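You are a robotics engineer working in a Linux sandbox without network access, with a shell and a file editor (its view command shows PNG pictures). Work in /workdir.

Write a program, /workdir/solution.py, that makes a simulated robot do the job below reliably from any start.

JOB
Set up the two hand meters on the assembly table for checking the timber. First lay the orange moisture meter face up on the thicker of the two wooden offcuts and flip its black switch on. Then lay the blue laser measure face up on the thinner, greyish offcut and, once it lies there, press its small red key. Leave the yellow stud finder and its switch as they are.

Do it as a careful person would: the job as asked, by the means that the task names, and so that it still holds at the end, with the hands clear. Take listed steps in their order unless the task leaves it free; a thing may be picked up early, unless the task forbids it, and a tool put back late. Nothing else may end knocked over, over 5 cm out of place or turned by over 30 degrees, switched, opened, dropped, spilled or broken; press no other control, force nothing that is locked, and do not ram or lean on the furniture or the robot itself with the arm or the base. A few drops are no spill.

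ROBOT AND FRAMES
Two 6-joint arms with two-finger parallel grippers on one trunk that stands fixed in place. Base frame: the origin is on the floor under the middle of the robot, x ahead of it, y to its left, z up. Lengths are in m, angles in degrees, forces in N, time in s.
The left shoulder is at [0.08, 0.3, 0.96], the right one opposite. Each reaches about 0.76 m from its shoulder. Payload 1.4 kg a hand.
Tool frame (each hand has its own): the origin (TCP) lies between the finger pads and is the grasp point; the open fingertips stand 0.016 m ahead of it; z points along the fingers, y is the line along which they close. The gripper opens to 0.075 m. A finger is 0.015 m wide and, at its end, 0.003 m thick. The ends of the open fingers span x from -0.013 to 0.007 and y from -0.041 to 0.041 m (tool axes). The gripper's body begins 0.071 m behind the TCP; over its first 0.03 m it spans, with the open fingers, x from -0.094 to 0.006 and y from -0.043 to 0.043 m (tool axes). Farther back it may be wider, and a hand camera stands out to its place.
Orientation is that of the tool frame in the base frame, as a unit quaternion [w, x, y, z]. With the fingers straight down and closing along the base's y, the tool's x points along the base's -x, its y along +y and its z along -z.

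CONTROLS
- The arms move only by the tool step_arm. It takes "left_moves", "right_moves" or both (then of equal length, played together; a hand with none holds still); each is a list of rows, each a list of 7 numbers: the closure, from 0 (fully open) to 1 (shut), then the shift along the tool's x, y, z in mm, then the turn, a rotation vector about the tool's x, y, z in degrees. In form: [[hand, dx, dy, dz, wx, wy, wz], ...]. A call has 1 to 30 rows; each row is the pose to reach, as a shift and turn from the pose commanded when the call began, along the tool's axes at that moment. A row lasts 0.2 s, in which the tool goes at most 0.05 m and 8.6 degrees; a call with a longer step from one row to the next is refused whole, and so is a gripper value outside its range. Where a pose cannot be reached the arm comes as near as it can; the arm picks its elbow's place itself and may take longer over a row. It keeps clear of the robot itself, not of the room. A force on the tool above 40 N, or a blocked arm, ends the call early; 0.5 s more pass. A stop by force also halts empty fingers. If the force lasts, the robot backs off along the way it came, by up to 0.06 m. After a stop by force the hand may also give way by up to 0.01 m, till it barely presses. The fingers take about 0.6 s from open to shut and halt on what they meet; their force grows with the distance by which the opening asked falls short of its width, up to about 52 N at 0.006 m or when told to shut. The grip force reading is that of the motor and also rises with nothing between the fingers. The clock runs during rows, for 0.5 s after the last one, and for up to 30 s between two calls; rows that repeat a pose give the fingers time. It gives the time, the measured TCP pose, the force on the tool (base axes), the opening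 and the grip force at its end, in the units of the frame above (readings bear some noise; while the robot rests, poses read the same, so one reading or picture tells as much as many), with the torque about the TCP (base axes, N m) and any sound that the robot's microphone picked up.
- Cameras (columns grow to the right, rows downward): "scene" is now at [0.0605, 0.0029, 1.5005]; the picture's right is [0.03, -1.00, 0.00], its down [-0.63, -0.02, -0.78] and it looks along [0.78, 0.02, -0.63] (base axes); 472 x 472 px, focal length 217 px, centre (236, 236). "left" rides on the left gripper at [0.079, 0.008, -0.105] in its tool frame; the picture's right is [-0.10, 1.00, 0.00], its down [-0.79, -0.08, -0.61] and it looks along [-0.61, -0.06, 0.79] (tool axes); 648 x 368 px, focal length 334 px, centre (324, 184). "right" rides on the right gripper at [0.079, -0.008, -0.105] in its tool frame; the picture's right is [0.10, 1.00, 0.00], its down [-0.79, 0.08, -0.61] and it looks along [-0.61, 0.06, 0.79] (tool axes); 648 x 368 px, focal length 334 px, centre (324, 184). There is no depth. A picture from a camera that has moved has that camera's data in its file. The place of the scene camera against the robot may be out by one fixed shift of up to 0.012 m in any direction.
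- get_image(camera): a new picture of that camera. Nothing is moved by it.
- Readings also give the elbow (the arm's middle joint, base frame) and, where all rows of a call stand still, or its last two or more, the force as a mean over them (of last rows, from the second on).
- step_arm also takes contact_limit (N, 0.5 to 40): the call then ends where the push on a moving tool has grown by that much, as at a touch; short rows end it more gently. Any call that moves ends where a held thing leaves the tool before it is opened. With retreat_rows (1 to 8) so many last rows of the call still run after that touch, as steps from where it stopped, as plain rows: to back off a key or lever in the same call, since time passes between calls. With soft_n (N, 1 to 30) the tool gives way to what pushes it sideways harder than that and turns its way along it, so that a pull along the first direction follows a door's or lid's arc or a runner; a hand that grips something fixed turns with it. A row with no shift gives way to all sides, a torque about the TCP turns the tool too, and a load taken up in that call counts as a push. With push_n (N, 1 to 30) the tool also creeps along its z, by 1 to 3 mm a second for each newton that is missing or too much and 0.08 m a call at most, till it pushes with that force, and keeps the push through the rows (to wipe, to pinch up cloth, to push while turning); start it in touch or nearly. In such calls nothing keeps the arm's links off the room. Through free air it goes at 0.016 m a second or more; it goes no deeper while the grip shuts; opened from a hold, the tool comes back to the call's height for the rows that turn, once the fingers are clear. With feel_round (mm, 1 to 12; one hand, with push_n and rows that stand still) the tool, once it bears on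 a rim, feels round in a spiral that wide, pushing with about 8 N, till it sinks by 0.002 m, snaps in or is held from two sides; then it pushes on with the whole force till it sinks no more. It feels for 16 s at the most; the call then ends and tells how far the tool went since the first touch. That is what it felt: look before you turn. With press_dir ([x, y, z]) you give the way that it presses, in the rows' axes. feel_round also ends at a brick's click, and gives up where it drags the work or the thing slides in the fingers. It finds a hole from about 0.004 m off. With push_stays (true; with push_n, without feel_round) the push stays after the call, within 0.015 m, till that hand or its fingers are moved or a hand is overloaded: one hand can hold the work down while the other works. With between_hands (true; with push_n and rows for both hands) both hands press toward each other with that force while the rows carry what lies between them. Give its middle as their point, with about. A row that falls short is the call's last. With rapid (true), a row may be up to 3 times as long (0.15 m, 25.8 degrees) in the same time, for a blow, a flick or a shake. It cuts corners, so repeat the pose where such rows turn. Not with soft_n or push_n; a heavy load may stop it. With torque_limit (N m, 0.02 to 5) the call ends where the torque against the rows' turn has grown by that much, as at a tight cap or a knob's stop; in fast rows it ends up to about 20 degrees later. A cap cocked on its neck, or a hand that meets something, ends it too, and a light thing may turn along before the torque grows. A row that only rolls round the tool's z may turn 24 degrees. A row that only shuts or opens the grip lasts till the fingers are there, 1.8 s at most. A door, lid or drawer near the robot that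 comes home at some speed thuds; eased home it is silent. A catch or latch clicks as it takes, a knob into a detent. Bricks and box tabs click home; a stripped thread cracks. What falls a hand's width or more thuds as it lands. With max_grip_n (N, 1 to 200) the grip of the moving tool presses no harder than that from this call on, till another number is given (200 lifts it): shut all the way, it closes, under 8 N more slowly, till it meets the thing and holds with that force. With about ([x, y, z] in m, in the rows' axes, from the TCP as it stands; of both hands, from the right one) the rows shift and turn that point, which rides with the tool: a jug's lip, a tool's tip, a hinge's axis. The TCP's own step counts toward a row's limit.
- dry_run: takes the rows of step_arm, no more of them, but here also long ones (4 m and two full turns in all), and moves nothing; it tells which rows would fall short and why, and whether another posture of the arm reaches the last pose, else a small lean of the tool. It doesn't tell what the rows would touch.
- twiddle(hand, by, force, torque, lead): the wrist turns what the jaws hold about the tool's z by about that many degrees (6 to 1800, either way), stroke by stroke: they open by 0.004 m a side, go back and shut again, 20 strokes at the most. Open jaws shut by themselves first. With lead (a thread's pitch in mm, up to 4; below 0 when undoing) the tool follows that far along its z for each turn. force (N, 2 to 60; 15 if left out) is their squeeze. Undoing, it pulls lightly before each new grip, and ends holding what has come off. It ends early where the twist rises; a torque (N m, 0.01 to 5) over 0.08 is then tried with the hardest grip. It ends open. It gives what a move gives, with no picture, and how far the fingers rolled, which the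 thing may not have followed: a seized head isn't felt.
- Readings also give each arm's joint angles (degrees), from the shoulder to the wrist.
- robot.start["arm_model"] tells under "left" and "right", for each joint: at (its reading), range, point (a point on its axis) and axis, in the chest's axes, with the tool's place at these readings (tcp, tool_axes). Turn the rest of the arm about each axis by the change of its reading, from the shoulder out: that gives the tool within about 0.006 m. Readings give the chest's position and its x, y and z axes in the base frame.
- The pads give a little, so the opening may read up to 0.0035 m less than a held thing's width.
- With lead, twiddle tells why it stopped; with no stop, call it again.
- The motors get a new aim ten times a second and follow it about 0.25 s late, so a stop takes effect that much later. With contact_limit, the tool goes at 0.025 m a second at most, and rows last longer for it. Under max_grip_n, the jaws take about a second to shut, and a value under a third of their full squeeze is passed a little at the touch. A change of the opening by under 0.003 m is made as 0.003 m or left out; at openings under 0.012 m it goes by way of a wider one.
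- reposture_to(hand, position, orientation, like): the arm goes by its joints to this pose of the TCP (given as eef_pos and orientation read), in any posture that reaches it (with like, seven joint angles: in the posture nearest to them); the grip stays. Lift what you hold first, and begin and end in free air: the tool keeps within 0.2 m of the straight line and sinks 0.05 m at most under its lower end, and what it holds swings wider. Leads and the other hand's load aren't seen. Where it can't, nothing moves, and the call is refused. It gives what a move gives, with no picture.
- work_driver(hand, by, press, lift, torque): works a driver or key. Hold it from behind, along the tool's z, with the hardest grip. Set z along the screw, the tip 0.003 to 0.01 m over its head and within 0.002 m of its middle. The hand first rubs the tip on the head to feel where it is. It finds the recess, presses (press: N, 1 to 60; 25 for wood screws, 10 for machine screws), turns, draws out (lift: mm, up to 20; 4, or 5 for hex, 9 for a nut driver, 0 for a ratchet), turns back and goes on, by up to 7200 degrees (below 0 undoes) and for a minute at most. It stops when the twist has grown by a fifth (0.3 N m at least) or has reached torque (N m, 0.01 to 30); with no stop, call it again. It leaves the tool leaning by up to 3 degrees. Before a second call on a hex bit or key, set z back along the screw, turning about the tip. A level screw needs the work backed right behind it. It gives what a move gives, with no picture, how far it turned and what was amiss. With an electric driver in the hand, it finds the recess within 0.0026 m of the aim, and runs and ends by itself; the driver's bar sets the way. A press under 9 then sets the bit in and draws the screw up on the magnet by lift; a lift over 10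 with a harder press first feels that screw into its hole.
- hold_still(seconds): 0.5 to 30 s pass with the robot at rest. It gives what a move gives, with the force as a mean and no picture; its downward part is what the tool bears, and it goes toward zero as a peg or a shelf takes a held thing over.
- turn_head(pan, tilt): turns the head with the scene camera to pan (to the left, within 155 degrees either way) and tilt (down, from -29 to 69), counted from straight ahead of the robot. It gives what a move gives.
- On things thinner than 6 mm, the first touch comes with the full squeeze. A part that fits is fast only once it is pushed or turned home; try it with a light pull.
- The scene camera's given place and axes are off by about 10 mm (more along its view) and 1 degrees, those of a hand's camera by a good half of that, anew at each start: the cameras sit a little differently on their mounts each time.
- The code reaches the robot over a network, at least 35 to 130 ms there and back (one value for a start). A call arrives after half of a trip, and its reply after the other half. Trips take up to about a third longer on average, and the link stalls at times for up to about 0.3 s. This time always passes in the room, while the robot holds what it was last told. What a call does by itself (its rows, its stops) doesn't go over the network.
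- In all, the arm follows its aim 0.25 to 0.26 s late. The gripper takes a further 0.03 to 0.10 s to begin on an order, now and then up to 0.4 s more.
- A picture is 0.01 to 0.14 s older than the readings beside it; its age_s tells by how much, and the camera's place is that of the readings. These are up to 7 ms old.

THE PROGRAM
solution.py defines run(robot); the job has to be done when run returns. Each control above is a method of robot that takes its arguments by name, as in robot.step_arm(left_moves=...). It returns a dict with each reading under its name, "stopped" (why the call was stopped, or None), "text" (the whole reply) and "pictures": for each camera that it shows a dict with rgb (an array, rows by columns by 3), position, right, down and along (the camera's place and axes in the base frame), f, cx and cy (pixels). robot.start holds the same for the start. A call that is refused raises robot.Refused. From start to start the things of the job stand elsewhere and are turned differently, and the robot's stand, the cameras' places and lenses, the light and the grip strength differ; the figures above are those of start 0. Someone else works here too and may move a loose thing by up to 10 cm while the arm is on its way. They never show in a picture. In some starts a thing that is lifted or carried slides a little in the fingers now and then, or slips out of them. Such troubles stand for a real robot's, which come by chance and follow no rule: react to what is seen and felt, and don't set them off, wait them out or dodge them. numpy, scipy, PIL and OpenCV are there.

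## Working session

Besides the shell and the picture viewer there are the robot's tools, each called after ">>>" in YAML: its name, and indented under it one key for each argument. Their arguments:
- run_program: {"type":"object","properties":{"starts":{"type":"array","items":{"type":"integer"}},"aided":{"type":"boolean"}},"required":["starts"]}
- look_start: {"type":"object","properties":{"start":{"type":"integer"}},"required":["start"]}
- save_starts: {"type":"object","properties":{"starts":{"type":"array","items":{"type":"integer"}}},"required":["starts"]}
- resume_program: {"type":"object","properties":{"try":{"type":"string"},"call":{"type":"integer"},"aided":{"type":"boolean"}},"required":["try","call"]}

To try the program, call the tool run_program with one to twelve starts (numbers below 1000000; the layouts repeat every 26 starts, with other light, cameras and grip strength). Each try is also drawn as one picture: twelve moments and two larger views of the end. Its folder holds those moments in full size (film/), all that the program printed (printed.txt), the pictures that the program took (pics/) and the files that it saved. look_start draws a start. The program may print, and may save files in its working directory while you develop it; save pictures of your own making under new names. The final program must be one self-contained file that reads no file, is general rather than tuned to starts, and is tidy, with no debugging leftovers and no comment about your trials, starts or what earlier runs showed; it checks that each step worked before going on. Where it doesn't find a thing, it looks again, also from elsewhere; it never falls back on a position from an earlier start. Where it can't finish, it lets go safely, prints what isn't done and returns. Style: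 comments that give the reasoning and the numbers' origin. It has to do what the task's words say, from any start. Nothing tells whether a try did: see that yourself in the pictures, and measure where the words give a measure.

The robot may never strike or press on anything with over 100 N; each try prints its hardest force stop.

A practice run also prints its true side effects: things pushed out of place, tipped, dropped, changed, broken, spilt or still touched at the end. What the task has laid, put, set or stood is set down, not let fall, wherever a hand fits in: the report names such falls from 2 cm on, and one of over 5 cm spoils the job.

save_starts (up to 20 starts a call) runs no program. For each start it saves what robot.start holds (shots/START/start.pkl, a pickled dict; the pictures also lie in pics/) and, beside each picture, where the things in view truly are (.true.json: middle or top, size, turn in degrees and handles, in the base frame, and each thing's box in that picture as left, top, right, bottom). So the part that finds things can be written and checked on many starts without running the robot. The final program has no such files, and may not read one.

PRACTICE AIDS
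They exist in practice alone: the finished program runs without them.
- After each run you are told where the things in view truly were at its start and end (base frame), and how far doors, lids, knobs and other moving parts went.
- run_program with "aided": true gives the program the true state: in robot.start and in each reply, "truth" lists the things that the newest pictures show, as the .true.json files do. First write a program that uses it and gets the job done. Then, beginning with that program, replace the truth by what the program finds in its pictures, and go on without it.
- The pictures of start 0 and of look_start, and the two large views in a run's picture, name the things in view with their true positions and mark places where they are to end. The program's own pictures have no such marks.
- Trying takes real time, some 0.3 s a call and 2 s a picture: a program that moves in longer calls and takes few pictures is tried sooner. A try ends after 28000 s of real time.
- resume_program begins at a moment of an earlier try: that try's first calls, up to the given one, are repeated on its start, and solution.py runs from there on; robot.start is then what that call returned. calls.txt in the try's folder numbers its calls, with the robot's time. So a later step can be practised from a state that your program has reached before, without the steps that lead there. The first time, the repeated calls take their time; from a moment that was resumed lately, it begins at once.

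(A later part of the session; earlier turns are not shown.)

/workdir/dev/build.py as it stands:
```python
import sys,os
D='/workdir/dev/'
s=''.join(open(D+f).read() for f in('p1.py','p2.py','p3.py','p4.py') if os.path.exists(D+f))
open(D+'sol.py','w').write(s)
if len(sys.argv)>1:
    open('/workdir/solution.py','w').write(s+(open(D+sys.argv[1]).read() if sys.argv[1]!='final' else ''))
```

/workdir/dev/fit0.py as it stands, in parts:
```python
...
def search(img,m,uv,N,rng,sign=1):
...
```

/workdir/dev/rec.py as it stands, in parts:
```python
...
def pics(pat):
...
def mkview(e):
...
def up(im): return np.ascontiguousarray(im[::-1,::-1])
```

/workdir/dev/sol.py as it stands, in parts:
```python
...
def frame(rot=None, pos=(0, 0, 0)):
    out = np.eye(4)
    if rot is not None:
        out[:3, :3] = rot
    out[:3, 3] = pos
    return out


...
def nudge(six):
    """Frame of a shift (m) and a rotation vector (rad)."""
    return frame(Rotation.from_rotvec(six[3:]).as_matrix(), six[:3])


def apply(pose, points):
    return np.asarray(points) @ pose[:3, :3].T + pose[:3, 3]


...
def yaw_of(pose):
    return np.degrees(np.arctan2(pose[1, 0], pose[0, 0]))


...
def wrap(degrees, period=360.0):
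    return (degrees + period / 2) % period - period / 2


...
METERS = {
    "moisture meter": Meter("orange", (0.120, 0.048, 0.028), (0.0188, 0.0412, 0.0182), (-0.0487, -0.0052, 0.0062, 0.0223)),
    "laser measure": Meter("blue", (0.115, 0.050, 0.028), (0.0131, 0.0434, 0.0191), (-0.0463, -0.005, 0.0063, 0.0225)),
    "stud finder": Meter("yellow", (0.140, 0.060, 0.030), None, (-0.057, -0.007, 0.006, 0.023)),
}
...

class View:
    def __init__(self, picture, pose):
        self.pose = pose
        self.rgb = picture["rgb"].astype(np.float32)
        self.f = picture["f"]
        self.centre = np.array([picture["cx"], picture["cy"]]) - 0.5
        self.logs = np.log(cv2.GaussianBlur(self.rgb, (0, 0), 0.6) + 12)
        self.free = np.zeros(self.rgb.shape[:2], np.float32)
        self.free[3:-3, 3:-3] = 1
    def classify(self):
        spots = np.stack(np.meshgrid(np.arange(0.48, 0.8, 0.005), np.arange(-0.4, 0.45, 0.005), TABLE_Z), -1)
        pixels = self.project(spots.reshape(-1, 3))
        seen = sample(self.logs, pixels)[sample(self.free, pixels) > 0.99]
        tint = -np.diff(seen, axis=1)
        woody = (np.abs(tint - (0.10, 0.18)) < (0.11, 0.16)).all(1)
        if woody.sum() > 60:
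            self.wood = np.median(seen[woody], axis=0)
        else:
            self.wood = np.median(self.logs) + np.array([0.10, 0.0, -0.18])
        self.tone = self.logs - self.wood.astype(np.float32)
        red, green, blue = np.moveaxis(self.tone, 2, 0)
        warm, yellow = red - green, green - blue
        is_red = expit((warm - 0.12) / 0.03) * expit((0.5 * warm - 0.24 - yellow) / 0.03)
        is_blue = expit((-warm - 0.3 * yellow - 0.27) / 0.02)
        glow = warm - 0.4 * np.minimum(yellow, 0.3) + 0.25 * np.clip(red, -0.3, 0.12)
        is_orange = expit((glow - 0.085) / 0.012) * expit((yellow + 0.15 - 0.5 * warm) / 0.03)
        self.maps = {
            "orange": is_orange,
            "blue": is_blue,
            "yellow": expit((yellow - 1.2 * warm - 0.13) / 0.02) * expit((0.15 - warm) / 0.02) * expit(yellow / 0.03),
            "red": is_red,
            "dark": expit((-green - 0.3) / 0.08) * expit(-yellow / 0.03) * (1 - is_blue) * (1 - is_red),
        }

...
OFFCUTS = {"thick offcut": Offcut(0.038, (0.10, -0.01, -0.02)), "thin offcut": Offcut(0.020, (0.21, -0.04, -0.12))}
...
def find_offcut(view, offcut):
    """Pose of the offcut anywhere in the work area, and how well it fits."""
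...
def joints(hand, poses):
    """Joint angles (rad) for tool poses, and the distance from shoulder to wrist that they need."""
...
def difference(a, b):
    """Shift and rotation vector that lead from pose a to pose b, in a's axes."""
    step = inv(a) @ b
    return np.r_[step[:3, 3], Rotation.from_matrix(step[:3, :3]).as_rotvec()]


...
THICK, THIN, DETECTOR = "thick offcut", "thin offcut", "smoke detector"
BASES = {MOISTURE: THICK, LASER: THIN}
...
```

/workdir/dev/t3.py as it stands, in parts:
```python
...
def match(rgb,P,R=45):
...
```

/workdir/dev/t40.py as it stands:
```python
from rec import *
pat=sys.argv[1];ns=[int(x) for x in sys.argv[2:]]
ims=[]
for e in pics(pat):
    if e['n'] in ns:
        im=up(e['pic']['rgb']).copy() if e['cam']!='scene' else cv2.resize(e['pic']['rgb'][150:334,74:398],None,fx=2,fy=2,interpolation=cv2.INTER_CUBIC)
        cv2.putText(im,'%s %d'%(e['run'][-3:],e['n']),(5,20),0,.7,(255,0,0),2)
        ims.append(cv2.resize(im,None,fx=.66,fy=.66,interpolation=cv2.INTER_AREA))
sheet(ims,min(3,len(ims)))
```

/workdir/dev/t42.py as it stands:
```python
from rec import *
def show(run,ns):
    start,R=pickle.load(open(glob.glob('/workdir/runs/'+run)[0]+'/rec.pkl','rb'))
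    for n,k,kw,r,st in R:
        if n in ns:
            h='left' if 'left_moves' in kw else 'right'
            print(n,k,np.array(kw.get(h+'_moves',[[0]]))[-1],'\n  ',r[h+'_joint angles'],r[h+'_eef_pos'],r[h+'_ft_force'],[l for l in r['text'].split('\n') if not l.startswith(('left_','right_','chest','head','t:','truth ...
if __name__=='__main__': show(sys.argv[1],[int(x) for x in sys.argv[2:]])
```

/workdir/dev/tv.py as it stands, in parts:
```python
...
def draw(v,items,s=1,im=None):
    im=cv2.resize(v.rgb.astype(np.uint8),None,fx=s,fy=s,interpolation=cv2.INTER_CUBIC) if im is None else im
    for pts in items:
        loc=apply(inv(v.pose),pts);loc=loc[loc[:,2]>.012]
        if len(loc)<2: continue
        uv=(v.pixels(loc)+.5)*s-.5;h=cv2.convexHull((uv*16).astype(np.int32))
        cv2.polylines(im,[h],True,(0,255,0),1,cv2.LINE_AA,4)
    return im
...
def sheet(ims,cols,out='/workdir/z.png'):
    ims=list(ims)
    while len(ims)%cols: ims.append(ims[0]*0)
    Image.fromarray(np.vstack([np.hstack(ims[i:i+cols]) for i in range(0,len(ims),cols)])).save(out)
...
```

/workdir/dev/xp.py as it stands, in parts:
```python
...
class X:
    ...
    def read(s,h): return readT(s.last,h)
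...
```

>>> run_program:
  starts: [227,228,229,230]
  aided: true

```text
start 227: the program ran to its end; ended at 1164 s after 631 calls; force stops 0; side effects: none; picture: runs/025_start227/film.png
truly, at the start (base frame, m): moisture meter middle [0.567, 0.047, 0.914], turned -90.0 degrees; stud offcut middle [0.584, -0.055, 0.919], turned -4.0 degrees; laser measure middle [0.525, 0.144, 0.914], turned 122.0 degrees; floor plank offcut middle [0.639, 0.288, 0.91], turned -4.0 degrees; stud finder middle [0.793, 0.183, 0.915], turned 88.0 degrees; smoke detector middle [0.61, -0.233, 0.918], turned -90.0 degrees; smoke detector battery cover middle [0.634, -0.233, 0.939], turned to -0.0 degrees (shut 0.0, open 110.0); wire nut middle [0.537, -0.375, 0.687], turned -104.0 degrees; dry cell middle [0.557, -0.216, 0.681], turned -89.0 degrees; dry cell middle [0.558, -0.143, 0.681], turned -87.0 degrees; dust cloth middle [0.624, 0.499, 0.902], its own corners [[0.494, 0.616, 0.901], [0.505, 0.377, 0.902], [0.747, 0.387, 0.901], [0.735, 0.622, 0.901]], 100% lying open; batteries drawer middle [0.654, -0.25, 0.7], slid to 0.0 (shut 0.0, open 0.34); dry cell middle [0.558, -0.073, 0.681], turned -86.0 degrees; magnetic catch middle [0.572, 0.644, 0.68], turned -96.0 degrees
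truly, at the end (base frame, m): moisture meter middle [0.573, -0.052, 0.952], turned -104.0 degrees; stud offcut middle [0.584, -0.057, 0.919], turned -4.0 degrees; laser measure middle [0.618, 0.04, 0.914], turned 90.0 degrees; floor plank offcut middle [0.639, 0.288, 0.91], turned -4.0 degrees; laser measure m button middle [0.63, 0.04, 0.932], slid to -0.0 (shut 0.0, open 0.004); stud finder middle [0.795, 0.183, 0.915], turned 89.0 degrees; nine volt battery middle [0.571, -0.531, 0.908], turned -70.0 degrees; dust cloth middle [0.624, 0.499, 0.902], its own corners [[0.494, 0.616, 0.901], [0.505, 0.377, 0.902], [0.747, 0.387, 0.901], [0.735, 0.622, 0.901]], 100% lying open; smoke detector middle [0.61, -0.233, 0.918], turned -90.0 degrees
truly, parts that move: smoke detector battery cover turns from 0 (shut) to 110 (open) degrees: -0 at the start, -0 to -0 on the way, -0 at the end; batteries drawer slides from 0 (shut) to 340 (open) mm: 0 at the start, 0 to 0 on the way, 0 at the end; moisture meter switch turns from 0 (shut) to 50 (open) degrees: -0 at the start, -0 to 50 on the way, 49.9 at the end; laser measure m button slides from 0 (shut) to 4 (open) mm: -0 at the start, -0 to -0 on the way, -0 at the end; bulb test board switch turns from 0 (shut) to 50 (open) degrees: -0 at the start, -0 to -0 on the way, -0 at the end; stud finder switch turns from 0 (shut) to 50 (open) degrees: -0 at the start, -0 to -0 on the way, -0 at the end; smoke detector test button slides from 0 (shut) to 4 (open) mm: -0 at the start, -0 to -0 on the way, -0 at the end; tag printer print button slides from 0 (shut) to 4 (open) mm: -0 at the start, -0 to -0 on the way, -0 at the end
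Setback: injected edge.
Not done: the laser measure is not set up on the thin offcut.

start 228: the program ran to its end; ended at 189 s after 45 calls; force stops 0; side effects: none; picture: runs/025_start228/film.png
truly, at the start (base frame, m): moisture meter middle [0.554, 0.077, 0.914], turned 69.0 degrees; stud offcut middle [0.621, -0.067, 0.919], turned 16.0 degrees; laser measure middle [0.513, 0.213, 0.914], turned 96.0 degrees; floor plank offcut middle [0.591, 0.343, 0.91], turned 5.0 degrees; stud finder middle [0.704, 0.143, 0.915], turned 157.0 degrees; smoke detector test button middle [0.578, -0.238, 0.94], slid to -0.0 (shut 0.0, open 0.004); smoke detector middle [0.61, -0.238, 0.918], turned -90.0 degrees; smoke detector battery cover middle [0.634, -0.238, 0.939], turned to -0.0 degrees (shut 0.0, open 110.0); dry cell middle [0.557, -0.116, 0.681], turned -89.0 degrees; batteries drawer middle [0.654, -0.15, 0.7], slid to 0.0 (shut 0.0, open 0.34); dry cell middle [0.558, -0.043, 0.681], turned -87.0 degrees; dust cloth middle [0.624, 0.599, 0.902], its own corners [[0.494, 0.716, 0.901], [0.505, 0.477, 0.902], [0.747, 0.487, 0.901], [0.735, 0.722, 0.901]], 100% lying open; dry cell middle [0.558, 0.027, 0.681], turned -86.0 degrees; work gloves middle [0.723, -0.551, 0.913], turned -2.0 degrees
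truly, at the end (base frame, m): moisture meter middle [0.554, 0.077, 0.914], turned 69.0 degrees; stud offcut middle [0.621, -0.067, 0.919], turned 16.0 degrees; moisture meter switch middle [0.584, 0.066, 0.939], turned to -0.0 degrees (shut 0.0, open 50.0); laser measure middle [0.513, 0.213, 0.914], turned 96.0 degrees; floor plank offcut middle [0.591, 0.343, 0.91], turned 5.0 degrees; stud finder middle [0.704, 0.143, 0.915], turned 157.0 degrees; nine volt battery middle [0.571, -0.431, 0.908], turned -70.0 degrees; dust cloth middle [0.624, 0.599, 0.902], its own corners [[0.494, 0.716, 0.901], [0.505, 0.477, 0.902], [0.747, 0.487, 0.901], [0.735, 0.722, 0.901]], 100% lying open; smoke detector middle [0.61, -0.238, 0.918], turned -90.0 degrees
truly, parts that move: smoke detector test button slides from 0 (shut) to 4 (open) mm: -0 at the start, -0 to -0 on the way, -0 at the end; smoke detector battery cover turns from 0 (shut) to 110 (open) degrees: -0 at the start, -0 to -0 on the way, -0 at the end; batteries drawer slides from 0 (shut) to 340 (open) mm: 0 at the start, 0 to 0 on the way, 0 at the end; moisture meter switch turns from 0 (shut) to 50 (open) degrees: -0 at the start, -0 to -0 on the way, -0 at the end; stud finder switch turns from 0 (shut) to 50 (open) degrees: -0 at the start, -0 to -0 on the way, -0 at the end; bulb test board switch turns from 0 (shut) to 50 (open) degrees: -0 at the start, -0 to -0 on the way, -0 at the end; laser measure m button slides from 0 (shut) to 4 (open) mm: -0 at the start, -0 to -0 on the way, -0 at the end
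Setback: the moisture meter is not where it was seen before.
Setback: the moisture meter is not where it was seen before.
Setback: the moisture meter is not where it was seen before.
Setback: the moisture meter is not where it was seen before.
Setback: the moisture meter is not where it was seen before.
Setback: the moisture meter is not where it was seen before.
Not done: the moisture meter is not set up on the thick offcut.
Not done: the laser measure is not set up on the thin offcut.

start 229: the program ran to its end; ended at 387 s after 179 calls; force stops 0; side effects: none; picture: runs/025_start229/film.png
truly, at the start (base frame, m): moisture meter middle [0.528, -0.035, 0.914], turned -138.0 degrees; stud offcut middle [0.547, -0.189, 0.919], turned 179.0 degrees; laser measure middle [0.52, 0.09, 0.914], turned 110.0 degrees; floor plank offcut middle [0.646, 0.221, 0.91], turned -180.0 degrees; stud finder middle [0.692, 0.051, 0.915], turned -29.0 degrees; smoke detector test button middle [0.578, -0.328, 0.94], slid to -0.0 (shut 0.0, open 0.004); smoke detector middle [0.61, -0.328, 0.918], turned -90.0 degrees; smoke detector battery cover middle [0.634, -0.328, 0.939], turned to -0.0 degrees (shut 0.0, open 110.0); dry cell middle [0.557, -0.216, 0.681], turned -89.0 degrees; dry cell middle [0.558, -0.143, 0.681], turned -87.0 degrees; dust cloth middle [0.624, 0.499, 0.902], its own corners [[0.494, 0.616, 0.901], [0.505, 0.377, 0.902], [0.747, 0.387, 0.901], [0.735, 0.622, 0.901]], 100% lying open; batteries drawer middle [0.654, -0.25, 0.7], slid to 0.0 (shut 0.0, open 0.34); dry cell middle [0.558, -0.073, 0.681], turned -86.0 degrees; magnetic catch middle [0.572, 0.644, 0.68], turned -96.0 degrees
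truly, at the end (base frame, m): moisture meter middle [0.556, -0.19, 0.952], turned -93.0 degrees; stud offcut middle [0.547, -0.189, 0.919], turned 179.0 degrees; moisture meter switch middle [0.534, -0.189, 0.977], turned to 50.0 degrees (shut 0.0, open 50.0); laser measure middle [0.654, 0.221, 0.934], turned 93.0 degrees; floor plank offcut middle [0.646, 0.221, 0.91], turned -180.0 degrees; laser measure m button middle [0.666, 0.222, 0.952], slid to -0.0 (shut 0.0, open 0.004); stud finder middle [0.692, 0.051, 0.915], turned -29.0 degrees; nine volt battery middle [0.571, -0.531, 0.908], turned -70.0 degrees; smoke detector test button middle [0.578, -0.328, 0.94], slid to -0.0 (shut 0.0, open 0.004); dust cloth middle [0.624, 0.499, 0.902], its own corners [[0.494, 0.616, 0.901], [0.505, 0.377, 0.902], [0.747, 0.387, 0.901], [0.735, 0.622, 0.901]], 100% lying open; smoke detector middle [0.61, -0.328, 0.918], turned -90.0 degrees; smoke detector battery cover middle [0.634, -0.328, 0.939], turned to -0.0 degrees (shut 0.0, open 110.0)
truly, parts that move: smoke detector test button slides from 0 (shut) to 4 (open) mm: -0 at the start, -0 to -0 on the way, -0 at the end; smoke detector battery cover turns from 0 (shut) to 110 (open) degrees: -0 at the start, -0 to -0 on the way, -0 at the end; batteries drawer slides from 0 (shut) to 340 (open) mm: 0 at the start, 0 to 0 on the way, 0 at the end; moisture meter switch turns from 0 (shut) to 50 (open) degrees: -0 at the start, -0 to 50 on the way, 50 at the end; laser measure m button slides from 0 (shut) to 4 (open) mm: -0 at the start, -0 to 4 on the way, -0 at the end; bulb test board switch turns from 0 (shut) to 50 (open) degrees: -0 at the start, -0 to -0 on the way, -0 at the end; stud finder switch turns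 from 0 (shut) to 50 (open) degrees: -0 at the start, -0 to -0 on the way, -0 at the end; tag printer cover turns from 0 (shut) to 90 (open) degrees: -0 at the start, -0 to -0 on the way, -0 at the end
Setback: the moisture meter has been moved.
Setback: stopped in row 6 (right hand): the held thing left the tool; the commanded pose is now the measured one.

start 230: the program ran to its end; ended at 293 s after 140 calls; force stops 0; side effects: none; picture: runs/025_start230/film.png
truly, at the start (base frame, m): moisture meter middle [0.594, 0.028, 0.914], turned -55.0 degrees; stud offcut middle [0.58, -0.101, 0.919], turned 0.0 degrees; laser measure middle [0.507, 0.132, 0.914], turned -80.0 degrees; floor plank offcut middle [0.691, 0.293, 0.91], turned -143.0 degrees; stud finder middle [0.729, 0.063, 0.915], turned -179.0 degrees; smoke detector middle [0.61, -0.251, 0.918], turned -90.0 degrees; wire nut middle [0.536, -0.287, 0.687], turned -73.0 degrees; smoke detector battery cover middle [0.634, -0.251, 0.939], turned to -0.0 degrees (shut 0.0, open 110.0); wire nut middle [0.537, -0.325, 0.687], turned -104.0 degrees; wire nut middle [0.534, -0.251, 0.687], turned -81.0 degrees; nine volt battery middle [0.571, -0.481, 0.908], turned -70.0 degrees; wire nut middle [0.534, -0.219, 0.687], turned -90.0 degrees; dry cell middle [0.557, -0.166, 0.681], turned -89.0 degrees; batteries drawer middle [0.654, -0.2, 0.7], slid to 0.0 (shut 0.0, open 0.34); dry cell middle [0.558, -0.093, 0.681], turned -87.0 degrees; dust cloth middle [0.624, 0.549, 0.902], its own corners [[0.494, 0.666, 0.901], [0.505, 0.427, 0.902], [0.747, 0.437, 0.901], [0.735, 0.672, 0.901]], 100% lying open
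truly, at the end (base frame, m): moisture meter middle [0.587, -0.1, 0.952], turned -88.0 degrees; stud offcut middle [0.58, -0.101, 0.919], turned 0.0 degrees; moisture meter switch middle [0.565, -0.101, 0.977], turned to 49.5 degrees (shut 0.0, open 50.0); laser measure middle [0.634, 0.251, 0.934], turned -50.0 degrees; floor plank offcut middle [0.691, 0.293, 0.91], turned -143.0 degrees; laser measure m button middle [0.625, 0.243, 0.952], slid to -0.0 (shut 0.0, open 0.004); stud finder middle [0.729, 0.061, 0.915], turned -178.0 degrees; nine volt battery middle [0.571, -0.481, 0.908], turned -70.0 degrees; dust cloth middle [0.624, 0.549, 0.902], its own corners [[0.494, 0.666, 0.901], [0.505, 0.427, 0.902], [0.747, 0.437, 0.901], [0.735, 0.672, 0.901]], 100% lying open; smoke detector middle [0.61, -0.251, 0.918], turned -90.0 degrees; smoke detector battery cover middle [0.634, -0.251, 0.939], turned to -0.0 degrees (shut 0.0, open 110.0)
truly, parts that move: smoke detector battery cover turns from 0 (shut) to 110 (open) degrees: -0 at the start, -0 to -0 on the way, -0 at the end; batteries drawer slides from 0 (shut) to 340 (open) mm: 0 at the start, 0 to 0 on the way, 0 at the end; moisture meter switch turns from 0 (shut) to 50 (open) degrees: -0 at the start, -0 to 50 on the way, 49.5 at the end; laser measure m button slides from 0 (shut) to 4 (open) mm: -0 at the start, -0 to 4 on the way, -0 at the end; stud finder switch turns from 0 (shut) to 50 (open) degrees: -0 at the start, -0 to -0 on the way, -0 at the end; bulb test board switch turns from 0 (shut) to 50 (open) degrees: -0 at the start, -0 to -0 on the way, -0 at the end; smoke detector test button slides from 0 (shut) to 4 (open) mm: -0 at the start, -0 to -0 on the way, -0 at the end; tag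 printer print button slides from 0 (shut) to 4 (open) mm: -0 at the start, -0 to -0 on the way, -0 at the end
Setback: there is no free place for the moisture meter.
Setback: injected roll.
Setback: the laser measure has been moved.
```

```bash
cd /workdir/dev && sed -n 1,26p ../runs/025_start228/log.txt | cut -c1-130 | sed 's/  */ /g'; echo; grep -E "plan |INJ|CHECK" ../runs/025_start227/log.txt | cut -c1-110 | sed 's/  */ /g' | head -20; python3 t40.py 025_start228 6 8 10
```

```text
 #1 l go<park n4 lift 0.0 miss [-1.4 -0.6 -0.3] D 0.391 gap 75.0
 #2 l park<survey n8 lift 0.0 miss [-2.2 -3.9 0.9] D 0.388 gap 75.0
 #3 r go<park n4 lift 0.0 miss [-1.8 -1.2 0.7] D 0.391 gap 75.0
 #4 r park<survey n8 lift 0.0 miss [-2. -1. -1.6] D 0.389 gap 75.0
 offcut q 0.64 (0.620 0.337 0.900 y5 up 0)
 offcut q 0.50 (0.648 -0.072 0.900 y14 up 0)
SURVEY #6 shift [0. 0. 0.] 
 thin (0.620 0.337 0.900 y5 up 0) T[0.591 0.343 0.910 y5 t0] 
 thick (0.648 -0.072 0.900 y14 up 0) T[0.621 -0.067 0.919 y16 t0] 
 moist (0.589 0.071 0.900 y158 up 0) T[0.554 0.077 0.914 y159 t0] 
 laser (0.539 0.208 0.900 y-175 up 0) T[0.513 0.213 0.914 y-174 t0] 
 stud (0.729 0.139 0.900 y-114 up 0) T[0.704 0.143 0.915 y-113 t0] 
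 smoke (0.628 -0.242 0.900 y0 up 0) T[0.610 -0.238 0.918 y0 t0]
 plan cost 12.4 left grip [ 0. 0. 19.] tilt -34 lean 0 skew 0 open 75 goal (0.535 0.053 0.900 y-165 up 0)
 #7 l travel<come_up n18 lift 0.0 miss [-1.3 -0.5 -0.8] D 0.479 gap 75.0
 fit #8 q 0.10 seen 1.00 (0.599 0.079 0.904 y166 up 0)
 fit #8 q 0.25 seen 0.61 (0.572 0.138 0.898 y-12 up 3)
 fit #8 q 0.33 seen 0.65 (0.553 0.162 0.925 y162 up 82)
 fit #8 q 0.20 seen 0.76 (0.566 0.130 0.907 y-13 up 55)
 fit #8 q 0.28 seen 0.71 (0.569 0.133 0.902 y-13 up 30)
 fit #8 q 0.10 seen 0.53 (0.530 0.143 0.924 y180 up 32)
 fit #8 q 0.14 seen 0.86 (0.580 0.130 0.927 y-47 up 45)
 fit #8 q 0.19 seen 0.46 (0.530 0.142 0.929 y174 up 90)
 fit #8 q 0.38 seen 0.59 (0.564 0.144 0.928 y-10 up 169)
 fit #8 q 0.32 seen 0.71 (0.569 0.138 0.900 y-13 up 8)
SETBACK #8 the moisture meter is not where it was seen before T[0.554 0.077 0.914 y159 t0] T[0.513 0.213 0.914 y-174 t0]

 plan cost 3.6 left grip [-10. 0. 19.] tilt 46 lean 0 skew 0 open 75 goal (0.571 -0.043 0.938 y-13 up 0)
 plan cost 4.5 left grip [-20. 0. 19.] tilt 46 lean 0 skew 0 open 62 goal (0.561 -0.053 0.938 y-13 up 0)
INJECT moisture meter edge
 plan cost 16.0 left grip [-20. 0. 23.] tilt -46 lean -8 skew 9 open 62 goal (0.538 -0.050 0.938 y167 up 0
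 plan cost 5.3 left grip [ 12. -11. 14.] tilt 40 lean 90 skew 0 open 56 goal (0.623 0.101 0.914 y-60 up 45)
 plan cost 7.6 left grip [-10. 0. 23.] tilt 52 lean 8 skew 0 open 75 goal (0.563 -0.051 0.938 y-13 up 0)
 plan cost 7.8 left grip [-10. 0. 23.] tilt 52 lean 8 skew 0 open 75 goal (0.561 -0.053 0.938 y-13 up 0)
 CHECK #54 q 0.75 [0.4 9.6] (0.586 -0.057 0.900 y-3 up 0) T[0.584 -0.056 0.919 y-4 t0]
 plan cost 2.6 left grip [ 0. 0. 19.] tilt -46 lean 0 skew 0 open 75 goal (0.662 0.211 0.920 y-176 up 0)
 plan cost 3.1 left grip [10. 0. 19.] tilt -46 lean 0 skew 0 open 75 goal (0.657 0.198 0.920 y-176 up 0)
INJECT laser measure belief
 CHECK #104 q 0.30 [-1.1 14.4] (0.681 0.159 0.900 y4 up 0) T[0.639 0.288 0.910 y-4 t0]
 plan cost 5.8 left grip [ 0. 0. 19.] tilt -52 lean 0 skew 0 open 64 goal (0.681 0.201 0.920 y-176 up 0)
 plan cost 5.9 left grip [ 0. 0. 23.] tilt -46 lean -8 skew 0 open 75 goal (0.666 0.204 0.920 y-176 up 0)
 CHECK #131 q 0.37 [ 1.2 -16.8] (0.678 0.202 0.900 y4 up 0) T[0.639 0.288 0.910 y-4 t0]
 plan cost 6.0 left grip [ 0. 0. 19.] tilt -52 lean 0 skew 0 open 64 goal (0.678 0.202 0.920 y-176 up 0)
 plan cost 6.1 left grip [ 0. 0. 19.] tilt -52 lean 0 skew 0 open 64 goal (0.677 0.205 0.920 y-176 up 0)
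 CHECK #157 q 0.46 [ 0.7 -9.6] (0.679 0.203 0.900 y4 up 0) T[0.639 0.288 0.910 y-4 t0]
 plan cost 2.7 left grip [-10. 0. 19.] tilt -46 lean 0 skew 0 open 64 goal (0.654 0.201 0.920 y-176 up 0)
 CHECK #187 q 0.35 [ 0.7 -9.6] (0.679 0.203 0.900 y4 up 0) T[0.639 0.288 0.910 y-4 t0]
```

View /workdir/z.png

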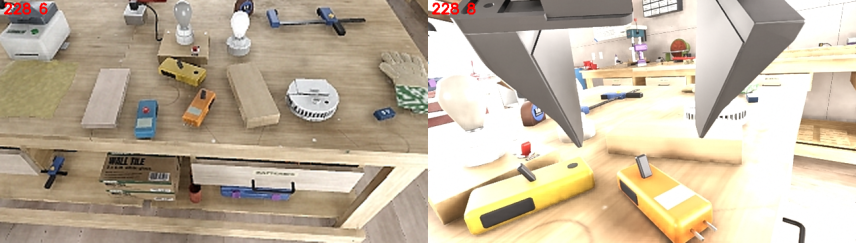

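```bash
cd /workdir/dev && grep -E "offcut q|follow q|thin " ../runs/025_start227/log.txt | head -9| cut -c1-110 | sed 's/  */ /g'; python3 - <<'E'
from rec import *
ims=[]
for e in pics('025_start228'):
    if e['cam']!='scene':
        v=mkview(e);print(e['n'],e['cam'],np.exp(v.wood)-12,(v.rgb.max(2)>250).mean(),e['pic']['rgb'].mean())
        if len(ims)<2:
            ims+= [up(e['pic']['rgb']),up((np.dstack([v.maps['orange'],v.maps['yellow'],v.maps['dark']])*255).astype(np.uint8))]
st,_=pickle.load(open('/workdir/runs/025_start228/rec.pkl','rb'))
print({k:p['rgb'].mean() for k,p in st['pictures'].items()})
for e in pics('025_start227'):
    if e['n']==6:
        v=mkview(e);P,q=find_offcut(v,OFFCUTS[THIN])
        ims.append(draw(v,[apply(P,OFFCUTS[THIN].hull)],3)[500:868,300:948])
ims.append(up(st['pictures']['left']['rgb']))
sheet(ims,2)
E
```

```text
 offcut q 0.55 (0.648 0.307 0.900 y-1 up 0)
 offcut q 0.47 (0.596 -0.044 0.900 y-3 up 0)
 thin (0.648 0.307 0.900 y-1 up 0) T[0.639 0.288 0.910 y-4 t0] 
 follow q 0.32 [114.9 -90.9]
 follow q 0.67 [0. 0.]
 thin (0.754 0.207 0.900 y4 up 0) T[0.639 0.288 0.910 y-4 t0] 
 follow q 0.60 [-75. -2.5]
 follow q 0.77 [0. 0.]
 thin (0.679 0.205 0.900 y4 up 0) T[0.639 0.288 0.910 y-4 t0] 
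8 left [254.636 254.018 207.879] 0.567163177670424 204.49379081678296
14 left [253.177 229.427 186.197] 0.3652878421900161 181.25155159688674
16 left [253.326 219.015 173.989] 0.3865111714975845 188.10412473161568
23 left [254.123 230.627 183.518] 0.4670600174449812 189.63660203077472
29 left [253.56  225.623 180.516] 0.44882665727321525 187.96864935587763
35 left [247.769 215.823 172.631] 0.36977069914117017 179.58903929593845
41 left [251.915 220.3   175.771] 0.4055958132045089 183.5825896850957
{'scene': np.float64(128.44301505793354), 'right': np.float64(163.04828681338344), 'left': np.float64(187.27037344560745)}
```

View /workdir/z.png

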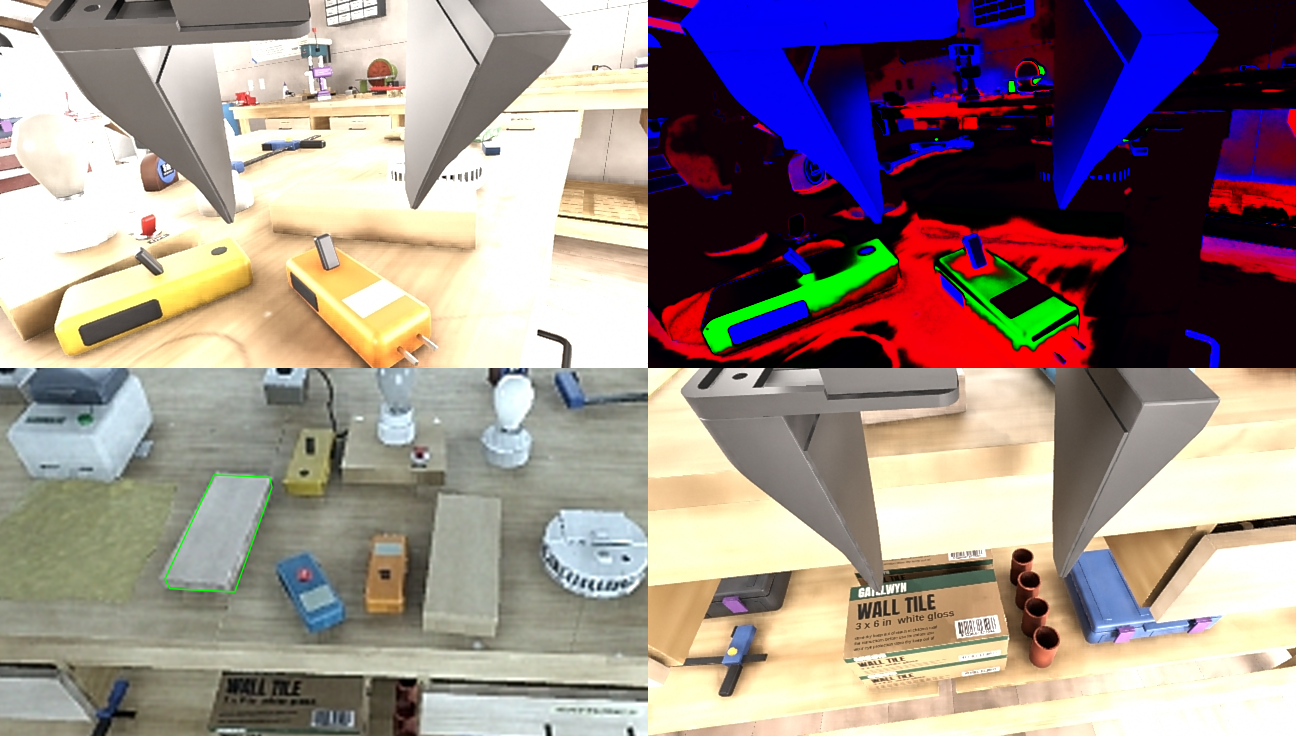

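```bash
cd /workdir/dev && cat > t49.py <<'E'
from rec import *
R=[]
for f in glob.glob('/workdir/shots/*/start.pkl')+glob.glob('/workdir/runs/0[12]*/rec.pkl'):
    d=pickle.load(open(f,'rb'));d=d[0] if isinstance(d,tuple) else d
    s=f.split('/')[-2].split('start')[-1]
    for k,p in d['pictures'].items(): R.append((k,int(s),round(float((p['rgb'].max(2)>250).mean()),2),int(p['rgb'].mean())))
R=sorted(set(R))
for sel in(('scene',),('left','right')):
    r=[x for x in R if x[0] in sel]
    print(len(r),'clip',[(x[0][0],)+x[1:] for x in sorted(r,key=lambda x:-x[2])[:9]],'dark',[(x[0][0],)+x[1:] for x in sorted(r,key=lambda x:x[3])[:4]])
E
python3 t49.py; python3 - <<'E'
from rec import *
ims=[]
for e in pics('025_start227'):
    if e['cam']=='scene' and len(ims)<3:
        v=mkview(e);print(e['n'],np.exp(v.wood)-12,e['shift'],e['pic']['along'],e['pic']['age_s'] if 'age_s' in e['pic'] else '')
        ims.append(draw(v,[apply(e['world'][THIN],OFFCUTS[THIN].hull)] if e['world'] else [],2)[300:600,200:700])
sheet(ims,3)
E
```

```text
71 clip [('s', 8, 0.05, 131), ('s', 16, 0.05, 128), ('s', 18, 0.05, 104), ('s', 25, 0.05, 111), ('s', 204, 0.05, 124), ('s', 227, 0.05, 118), ('s', 23, 0.04, 115), ('s', 205, 0.04, 112), ('s', 216, 0.04, 118)] dark [('s', 220, 0.0, 75), ('s', 33, 0.0, 89), ('s', 39, 0.0, 89), ('s', 218, 0.0, 94)]
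142 clip [('l', 228, 0.48, 187), ('r', 228, 0.3, 163), ('r', 226, 0.16, 152), ('r', 15, 0.13, 159), ('r', 10, 0.12, 148), ('r', 32, 0.12, 136), ('r', 221, 0.12, 149), ('r', 214, 0.1, 143), ('r', 26, 0.09, 146)] dark [('l', 210, 0.0, 77), ('l', 0, 0.0, 85), ('l', 39, 0.0, 85), ('l', 201, 0.0, 86)]
6 [134.249 133.089 116.77 ] [0. 0. 0.] [ 0.669  0.036 -0.742] 0.027
22 [135.085 133.09  116.344] [-0.008 -0.009  0.   ] [ 0.669  0.036 -0.742] 0.028
24 [131.541 129.932 114.32 ] [-0.008 -0.009  0.   ] [ 0.621 -0.251 -0.742] 0.033
```

View /workdir/z.png

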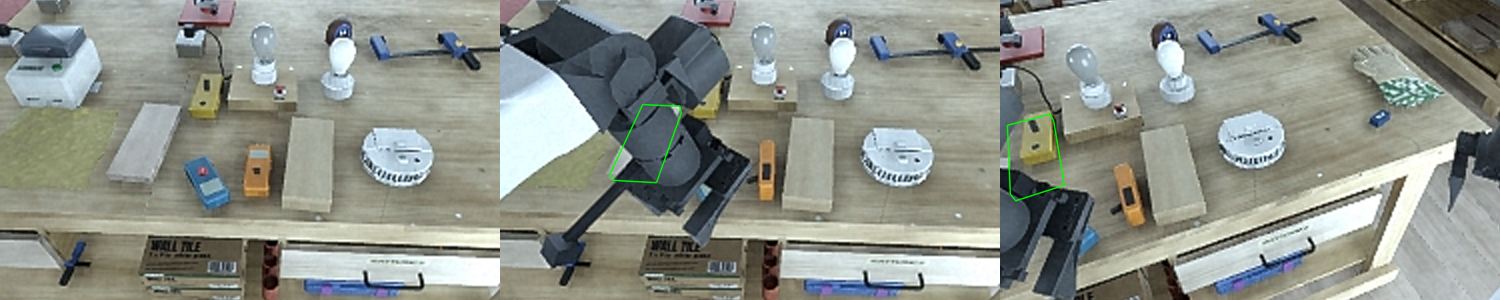

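```bash
cd /workdir/dev && sed -n '/INJECT moist/,/SURVEY/p' ../runs/025_start227/log.txt | head -12 | cut -c1-130 | sed 's/  */ /g'; python3 t42.py 025_start227 18 19 20 | cut -c1-420
```

```text
INJECT moisture meter edge
 #15 l go<_inj n3 lift 1.7 miss [ 0. -0.1 -3.2] D 0.466 gap 47.6
 #16 grip 75 -> 74.6
SETBACK #17 injected edge T[0.567 0.047 0.914 y0 t0] T[0.525 0.144 0.914 y-148 t0]
 #18 l go<withdraw n4 lift 0.0 miss [ 0. -0.7 1.1] D 0.468 gap 74.6
 #19 l travel<park n7 lift 0.0 miss [ 3.5 -3.2 16.5] D 0.446 gap 74.6
 #20 l park<survey n14 lift 0.0 miss [ 82.7 -340.1 84.6] D 0.456 gap 74.6
 follow q 0.32 [114.9 -90.9]
 follow q 0.67 [0. 0.]
SURVEY #24 shift [-8.2 -8.5 0. ] 
18 step_arm [  0.     23.138   1.361 -65.021  -1.497   4.619   0.845] 
   [36.2, 31.6, 0.0, 63.9, 48.4, 106.2, 17.8] [0.4943, 0.0236, 1.0047] [2.7, -1.0, 0.1] ["left joints allow a turn about the tool's z of: [140.0, -100.0]"]
19 step_arm [   0.     119.701   53.84  -171.892   13.306   23.836   21.204] 
   [36.4, 8.0, 0.0, 74.4, 82.7, 90.1, 0.2] [0.3105, 0.1159, 1.0695] [2.5, -1.8, 2.7] ["left joints allow a turn about the tool's z of: [120.0, -120.0]"]
20 step_arm [  0.    268.257 235.634 -23.096 -12.068  16.136 -81.705] 
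   [32.9, 10.4, 0.0, 69.6, 87.2, 90.2, 0.6] [0.3193, 0.1321, 1.0777] [-3.0, 1.2, -1.7] ['left hand out of reach, approached as far as the arm can: row 1 (row 1: joint 4 at its end (1 is at the shoulder); short by 0.012 m and 3.0 degrees)', "left joints allow a turn about the tool's z of: [120.0, -120.0]"]
```

```bash
cd /workdir/dev && cat > t50.py <<'E'
from rec import *
from collections import Counter
import re
C=Counter()
for d in sorted(glob.glob('/workdir/runs/'+sys.argv[1]+'/rec.pkl')):
    st,R=pickle.load(open(d,'rb'));L=open(d.replace('rec.pkl','log.txt')).read()
    for n,k,kw,r,s in R:
        if k!='step_arm': continue
        for l in r['text'].split('\n'):
            if not re.match(r'(left_|right_|chest|head|t:|truth|left joints|right joints|heard)',l) and l.strip():
                C[re.sub(r'[\d.]+','N',l)[:60]]+=1
                if 'reach' in l:
                    m=re.search(r'#%d (.*)'%n,L)
                    print(d.split('/')[-2][:3],d.split('/')[-2][-3:],n,len(list(kw.values())[0]),l.split('can:')[-1][:150].replace(' (1 is at the shoulder)',''),'|',re.sub(' +',' ',m[1])[:60] if m else '')
print(C)
E
python3 t50.py '02*' | tail -30
```

```text
021 204 113 21  row 1 (row 1: joint 6 at its end; short by 0.002 m and 6.0 degrees) | l go<line_up n33 lift 0.0 miss [-108.7 54. -50.8] D 0.515 ga
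021 204 115 21  row 18 (row 18: joint 4 at its end; short by 0.028 m and 3.0 degrees) | l go<withdraw n4 lift 0.0 miss [ 12.7 -44.3 -46.5] D 0.516 g
021 204 116 24  row 1 (row 1: joint 4 at its end; short by 0.003 m and 5.0 degrees) | l travel<park n8 lift 0.0 miss [217.7 -90.2 -98.8] D 0.516 g
025 227 16 2  row 1 (row 1: the arm can't take that pose from this posture; short by 0.0 m and 3.0 degrees) | grip 75 -> 74.6
025 227 20 15  row 1 (row 1: joint 4 at its end; short by 0.012 m and 3.0 degrees) | l park<survey n14 lift 0.0 miss [ 82.7 -340.1 84.6] D 0.456 
025 227 25 17  row 9 (row 9: the arm would meet the robot's body; short by 0.017 m and 4.0 degrees) | l travel<come_up n7 lift 0.0 miss [-408.4 -69.8 84.9] D 0.44
Counter({'stops so far: N, the hardest at N N': 39, 'left hand out of reach, approached as far as the arm can: ro': 6, 'stopped in row N (right hand): the held thing left the tool;': 2, 'stopped in row N (left hand): the force on the tool passed i': 1})
```

```bash
cd /workdir/dev && python3 t42.py 025_start227 13 14 15 16 17 | cut -c1-330; python3 - <<'E'
from rec import *
st,R=pickle.load(open('/workdir/runs/025_start227/rec.pkl','rb'))
# commanded pose by chaining the rows
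def rd(r): 
    w,x,y,z=r['left_orientation'];return frame(Rotation.from_quat([x,y,z,w]).as_matrix(),r['left_eef_pos'])
A=rd(st)
for n,k,kw,r,s in R[:20]:
    if 'left_moves' in kw:
        row=np.array(kw['left_moves'][-1]);A=A@nudge(np.r_[row[1:4]/1000,np.radians(row[4:])])
        print(n,np.degrees(joints('left',A)[0]-joints('left',rd(r))[0]).round(1),np.degrees(joints('left',A)[0]).round(0))
print([(j['range']) for j in st['arm_model']['left']['joints']] if 'joints' in st['arm_model']['left'] else st['arm_model']['left'].keys())
E
```

```text
13 step_arm [  0.48  -42.108  -1.947 -71.666   0.42   -2.659  -1.402] 
   [33.2, 31.1, 0.0, 74.7, 36.0, 113.0, 25.5] [0.523, 0.0536, 0.968] [5.2, -2.5, -2.1] ["left joints allow a turn about the tool's z of: [150.0, -90.0]"]
14 step_arm [   0.48     3.209 -100.518   17.876    9.473    1.461   10.379] 
   [39.6, 47.9, 0.0, 47.0, 45.0, 108.1, 19.9] [0.5355, -0.0444, 0.9683] [-1.5, 1.4, -2.8] ["left joints allow a turn about the tool's z of: [140.0, -100.0]"]
15 step_arm [ 0.48  -0.078 61.648 -2.342  0.017 -1.41  -0.555] 
   [33.8, 39.1, 0.0, 64.8, 34.6, 104.8, 15.5] [0.5464, 0.0115, 0.9578] [5.7, -4.4, -0.5] ["left joints allow a turn about the tool's z of: [130.0, -100.0]"]
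16 step_arm [ 0.  0. -0. -0.  0. -0.  0.] 
   [33.9, 39.4, 0.0, 64.7, 35.9, 104.9, 15.5] [0.5426, 0.0141, 0.9534] [-0.5, 0.4, -1.2] ["left hand out of reach, approached as far as the arm can: row 1 (row 1: the arm can't take that pose from this posture; short by 0.0 m and 3.0 degrees)", "left joints allow a turn about the tool's z of: [130.0, -100.0]"]
17 step_arm [ 0.  0.  0.  0.  0. -0.  0.] 
   [33.9, 39.4, 0.0, 64.7, 35.9, 104.9, 15.5] [0.5426, 0.014, 0.9535] [-0.7, -0.1, -0.4] ["left joints allow a turn about the tool's z of: [130.0, -100.0]"]
1 [ 0.2 -0.6 -0.1  0.2 -0.   0.1] [ 0.  4. 94. 81.  0. -0.]
2 [ 0.6 -0.1  0.5 -0.2 -0.3  0.5] [44.  4. 96. 80. -0. -2.]
7 [ 0.2  0.3  0.2 -0.9 -0.4  0.3] [-23.  34.  50.  69.  -3.   6.]
9 [-0.2 -0.9  0.6 -0.4  0.3 -0.2] [-36.  25.  84.  33.  24. -29.]
11 [ 0.3  0.8 -1.  -0.  -0.3  0.1] [-32.  37.  79.  25.  22. -24.]
12 [ 0.3  0.5 -0.3 -0.3 -0.3  0.1] [-32.  37.  79.  25.  22. -24.]
13 [-0.3 -1.7 -0.4 -1.2  0.8 -0.4] [-33.  29.  74.  35.  24. -26.]
14 [-0.3  0.2 -1.2 -1.   0.6  0.1] [-40.  48.  46.  44.  19. -20.]
15 [ 0.1 -1.8  0.1 -1.8  0.2  0.4] [-34.  37.  65.  33.  15. -15.]
16 [ 0.2 -1.9  0.  -2.9 -0.1  0.5] [-34.  37.  65.  33.  15. -15.]
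17 [ 0.2 -1.9  0.1 -3.  -0.2  0.5] [-34.  37.  65.  33.  15. -15.]
18 [-0.2 -4.5  8.1 -6.8  0.5  0.1] [-36.  27.  72.  42.  17. -18.]
19 [-0.3 -6.1 10.8 -7.5 -0.1  0.6] [-37.   2.  85.  75.   0.   0.]
20 [76.5 -6.2 27.6 -7.2  0.4 -1. ] [44.  4. 97. 80.  1. -2.]
dict_keys(['at', 'range', 'point', 'axis', 'slides', 'tcp', 'tool_axes'])
```

```bash
cd /workdir/dev && python3 - <<'E'
from rec import *
for e in pics('025_start228'):
    if e['n']==8:
        im=cv2.GaussianBlur(up(e['pic']['rgb']),(0,0),1)
        for k,(x,y) in dict(otop1=(305,257),otop2=(345,277),otop3=(400,310),oside=(340,325),oend=(400,350),disp=(368,297),ftop=(120,285),ftop2=(190,258),fside=(200,292),fside2=(70,335),wsh=(270,300),wsh2=(240,310),w=(200,350),w2=(460,280),w3=(260,250),off=(350,225),board=(30,300),panel=(302,293),lever=(325,250),finger=(180,120)).items(): print(k,im[y,x],end='; ')
ims=[]
for e in pics('025_start228'):
    if e['n'] in(14,16): ims.append(up(e['pic']['rgb']))
for e in pics('024_start226'):
    if e['n']==8: a=up(e['pic']['rgb']);ims+=[a,(a*1.5).clip(0,255).astype(np.uint8)]
sheet([cv2.resize(i,None,fx=.6,fy=.6,interpolation=cv2.INTER_AREA) for i in ims],4)
E
```

```text
otop1 [254 213 115]; otop2 [254 214 110]; otop3 [255 234 137]; oside [255 200  87]; oend [208 126  70]; disp [255 255 255]; ftop [254 255 216]; ftop2 [255 255 203]; fside [254 210  80]; fside2 [255 254 107]; wsh [205 164 120]; wsh2 [236 193 143]; w [255 255 221]; w2 [255 255 210]; w3 [251 210 159]; off [255 226 172]; board [254 244 211]; panel [84 74 68]; lever [215 209 207]; finger [191 184 179]; 
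```

View /workdir/z.png

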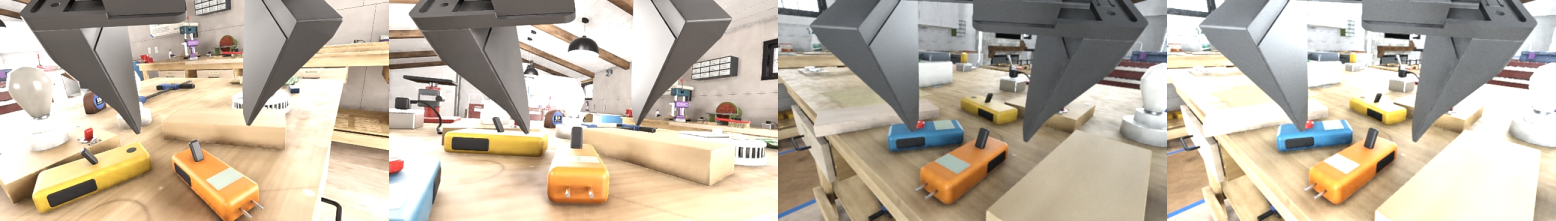

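```bash
cd /workdir/dev && python3 - <<'E'
def sub(f,a,b):
    s=open(f).read(); assert s.count(a)==1,(f,a,s.count(a)); open(f,'w').write(s.replace(a,b))
sub('p1.py','''        woody = (np.abs(tint - (0.10, 0.18)) < (0.11, 0.16)).all(1)
''','''        woody = (np.abs(tint - (0.10, 0.18)) < (0.13, 0.16)).all(1) & (seen[:, 0] < BURNT)
''')
sub('p1.py','''        red, green, blue = np.moveaxis(self.tone, 2, 0)
        warm, yellow''','''        red, green, blue = np.moveaxis(self.tone, 2, 0)
        if (seen[:, 0] > BURNT).sum() > 0.15 * len(seen):
            burnt = self.logs > BURNT
            np.maximum(green, blue, out=green, where=burnt[..., 1])
            np.maximum(red, green + 0.9 * (green - blue).clip(0) * ~burnt[..., 1], out=red, where=burnt[..., 0])
        warm, yellow''')
sub('p1.py','class View:','BURNT = np.log(249 + 12)\n\n\nclass View:')
E
python3 build.py; cat > t51.py <<'E'
from rec import *
import sol
def one(a):
    e,gain=a
    n=min(BASES,key=lambda n:np.linalg.norm(e['world'][n][:3,3]-e['arm']['pose'][:3,3]));X=e['world'][n]
    f=survey_meter if 'come_up' in e['who'][-4:] else track_meter
    out=[]
    for g in gain:
        e2=dict(e,pic=dict(e['pic'],rgb=(e['pic']['rgb']*g).clip(0,255).astype(np.uint8)))
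        v=mkview(e2);P=f(v,METERS[n],X);out.append((P,(v.rgb[...,0]>250).mean()))
    return e['run'][-3:],e['n'],n[0],f.__name__[0],out,X
if __name__=='__main__':
    from multiprocessing import Pool
    L=[(e,[1]) for e in pics('025_start228') if e['cam']!='scene']
    for r in Pool(2).map(one,L): P=r[4][0][0];print(*r[:4],None if P is None else ((P-r[5])[:3,3]*1000).round(),None if P is None else round(wrap(yaw_of(P)-yaw_of(r[5]))))
    L=[e for e in pics('02[34]_*') if e['cam']!='scene' and 'look' in e['who'] and e['arm']['mount'] is not None][::3]
    L=[(e,[1,172/e['pic']['rgb'].mean(),205/e['pic']['rgb'].mean(),55/e['pic']['rgb'].mean()]) for e in L]
    R=Pool(2).map(one,L);print(len(R))
    for k in (1,2,3):
        bad=[]
        for r in R:
            A,B=r[4][0][0],r[4][k][0]
            if A is None: continue
            if B is None: bad.append('%s.%d%s%s:None'%r[:4])
            else:
                d=difference(A,B)
                if np.linalg.norm(d[:3])>.005 or np.linalg.norm(d[3:])>.07: bad.append('%s.%d%s%s:%.0f/%.0f'%(*r[:4],np.linalg.norm(d[:3])*1000,np.degrees(np.linalg.norm(d[3:]))))
        print(k,'clip %.2f'%np.mean([r[4][k][1] for r in R]),len(bad),*bad)
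E
timeout 570 python3 t51.py
```

```text
228 8 l s None None
228 14 l s None None
228 16 m t [ 1.  4. -5.] 0
228 23 l s None None
228 29 l s None None
228 35 l s None None
228 41 l s None None
39
1 clip 0.17 1 219.10mt:None
2 clip 0.39 3 219.10mt:None 219.60mt:6/1 220.28mt:101/3
3 clip 0.00 1 219.10mt:None
```

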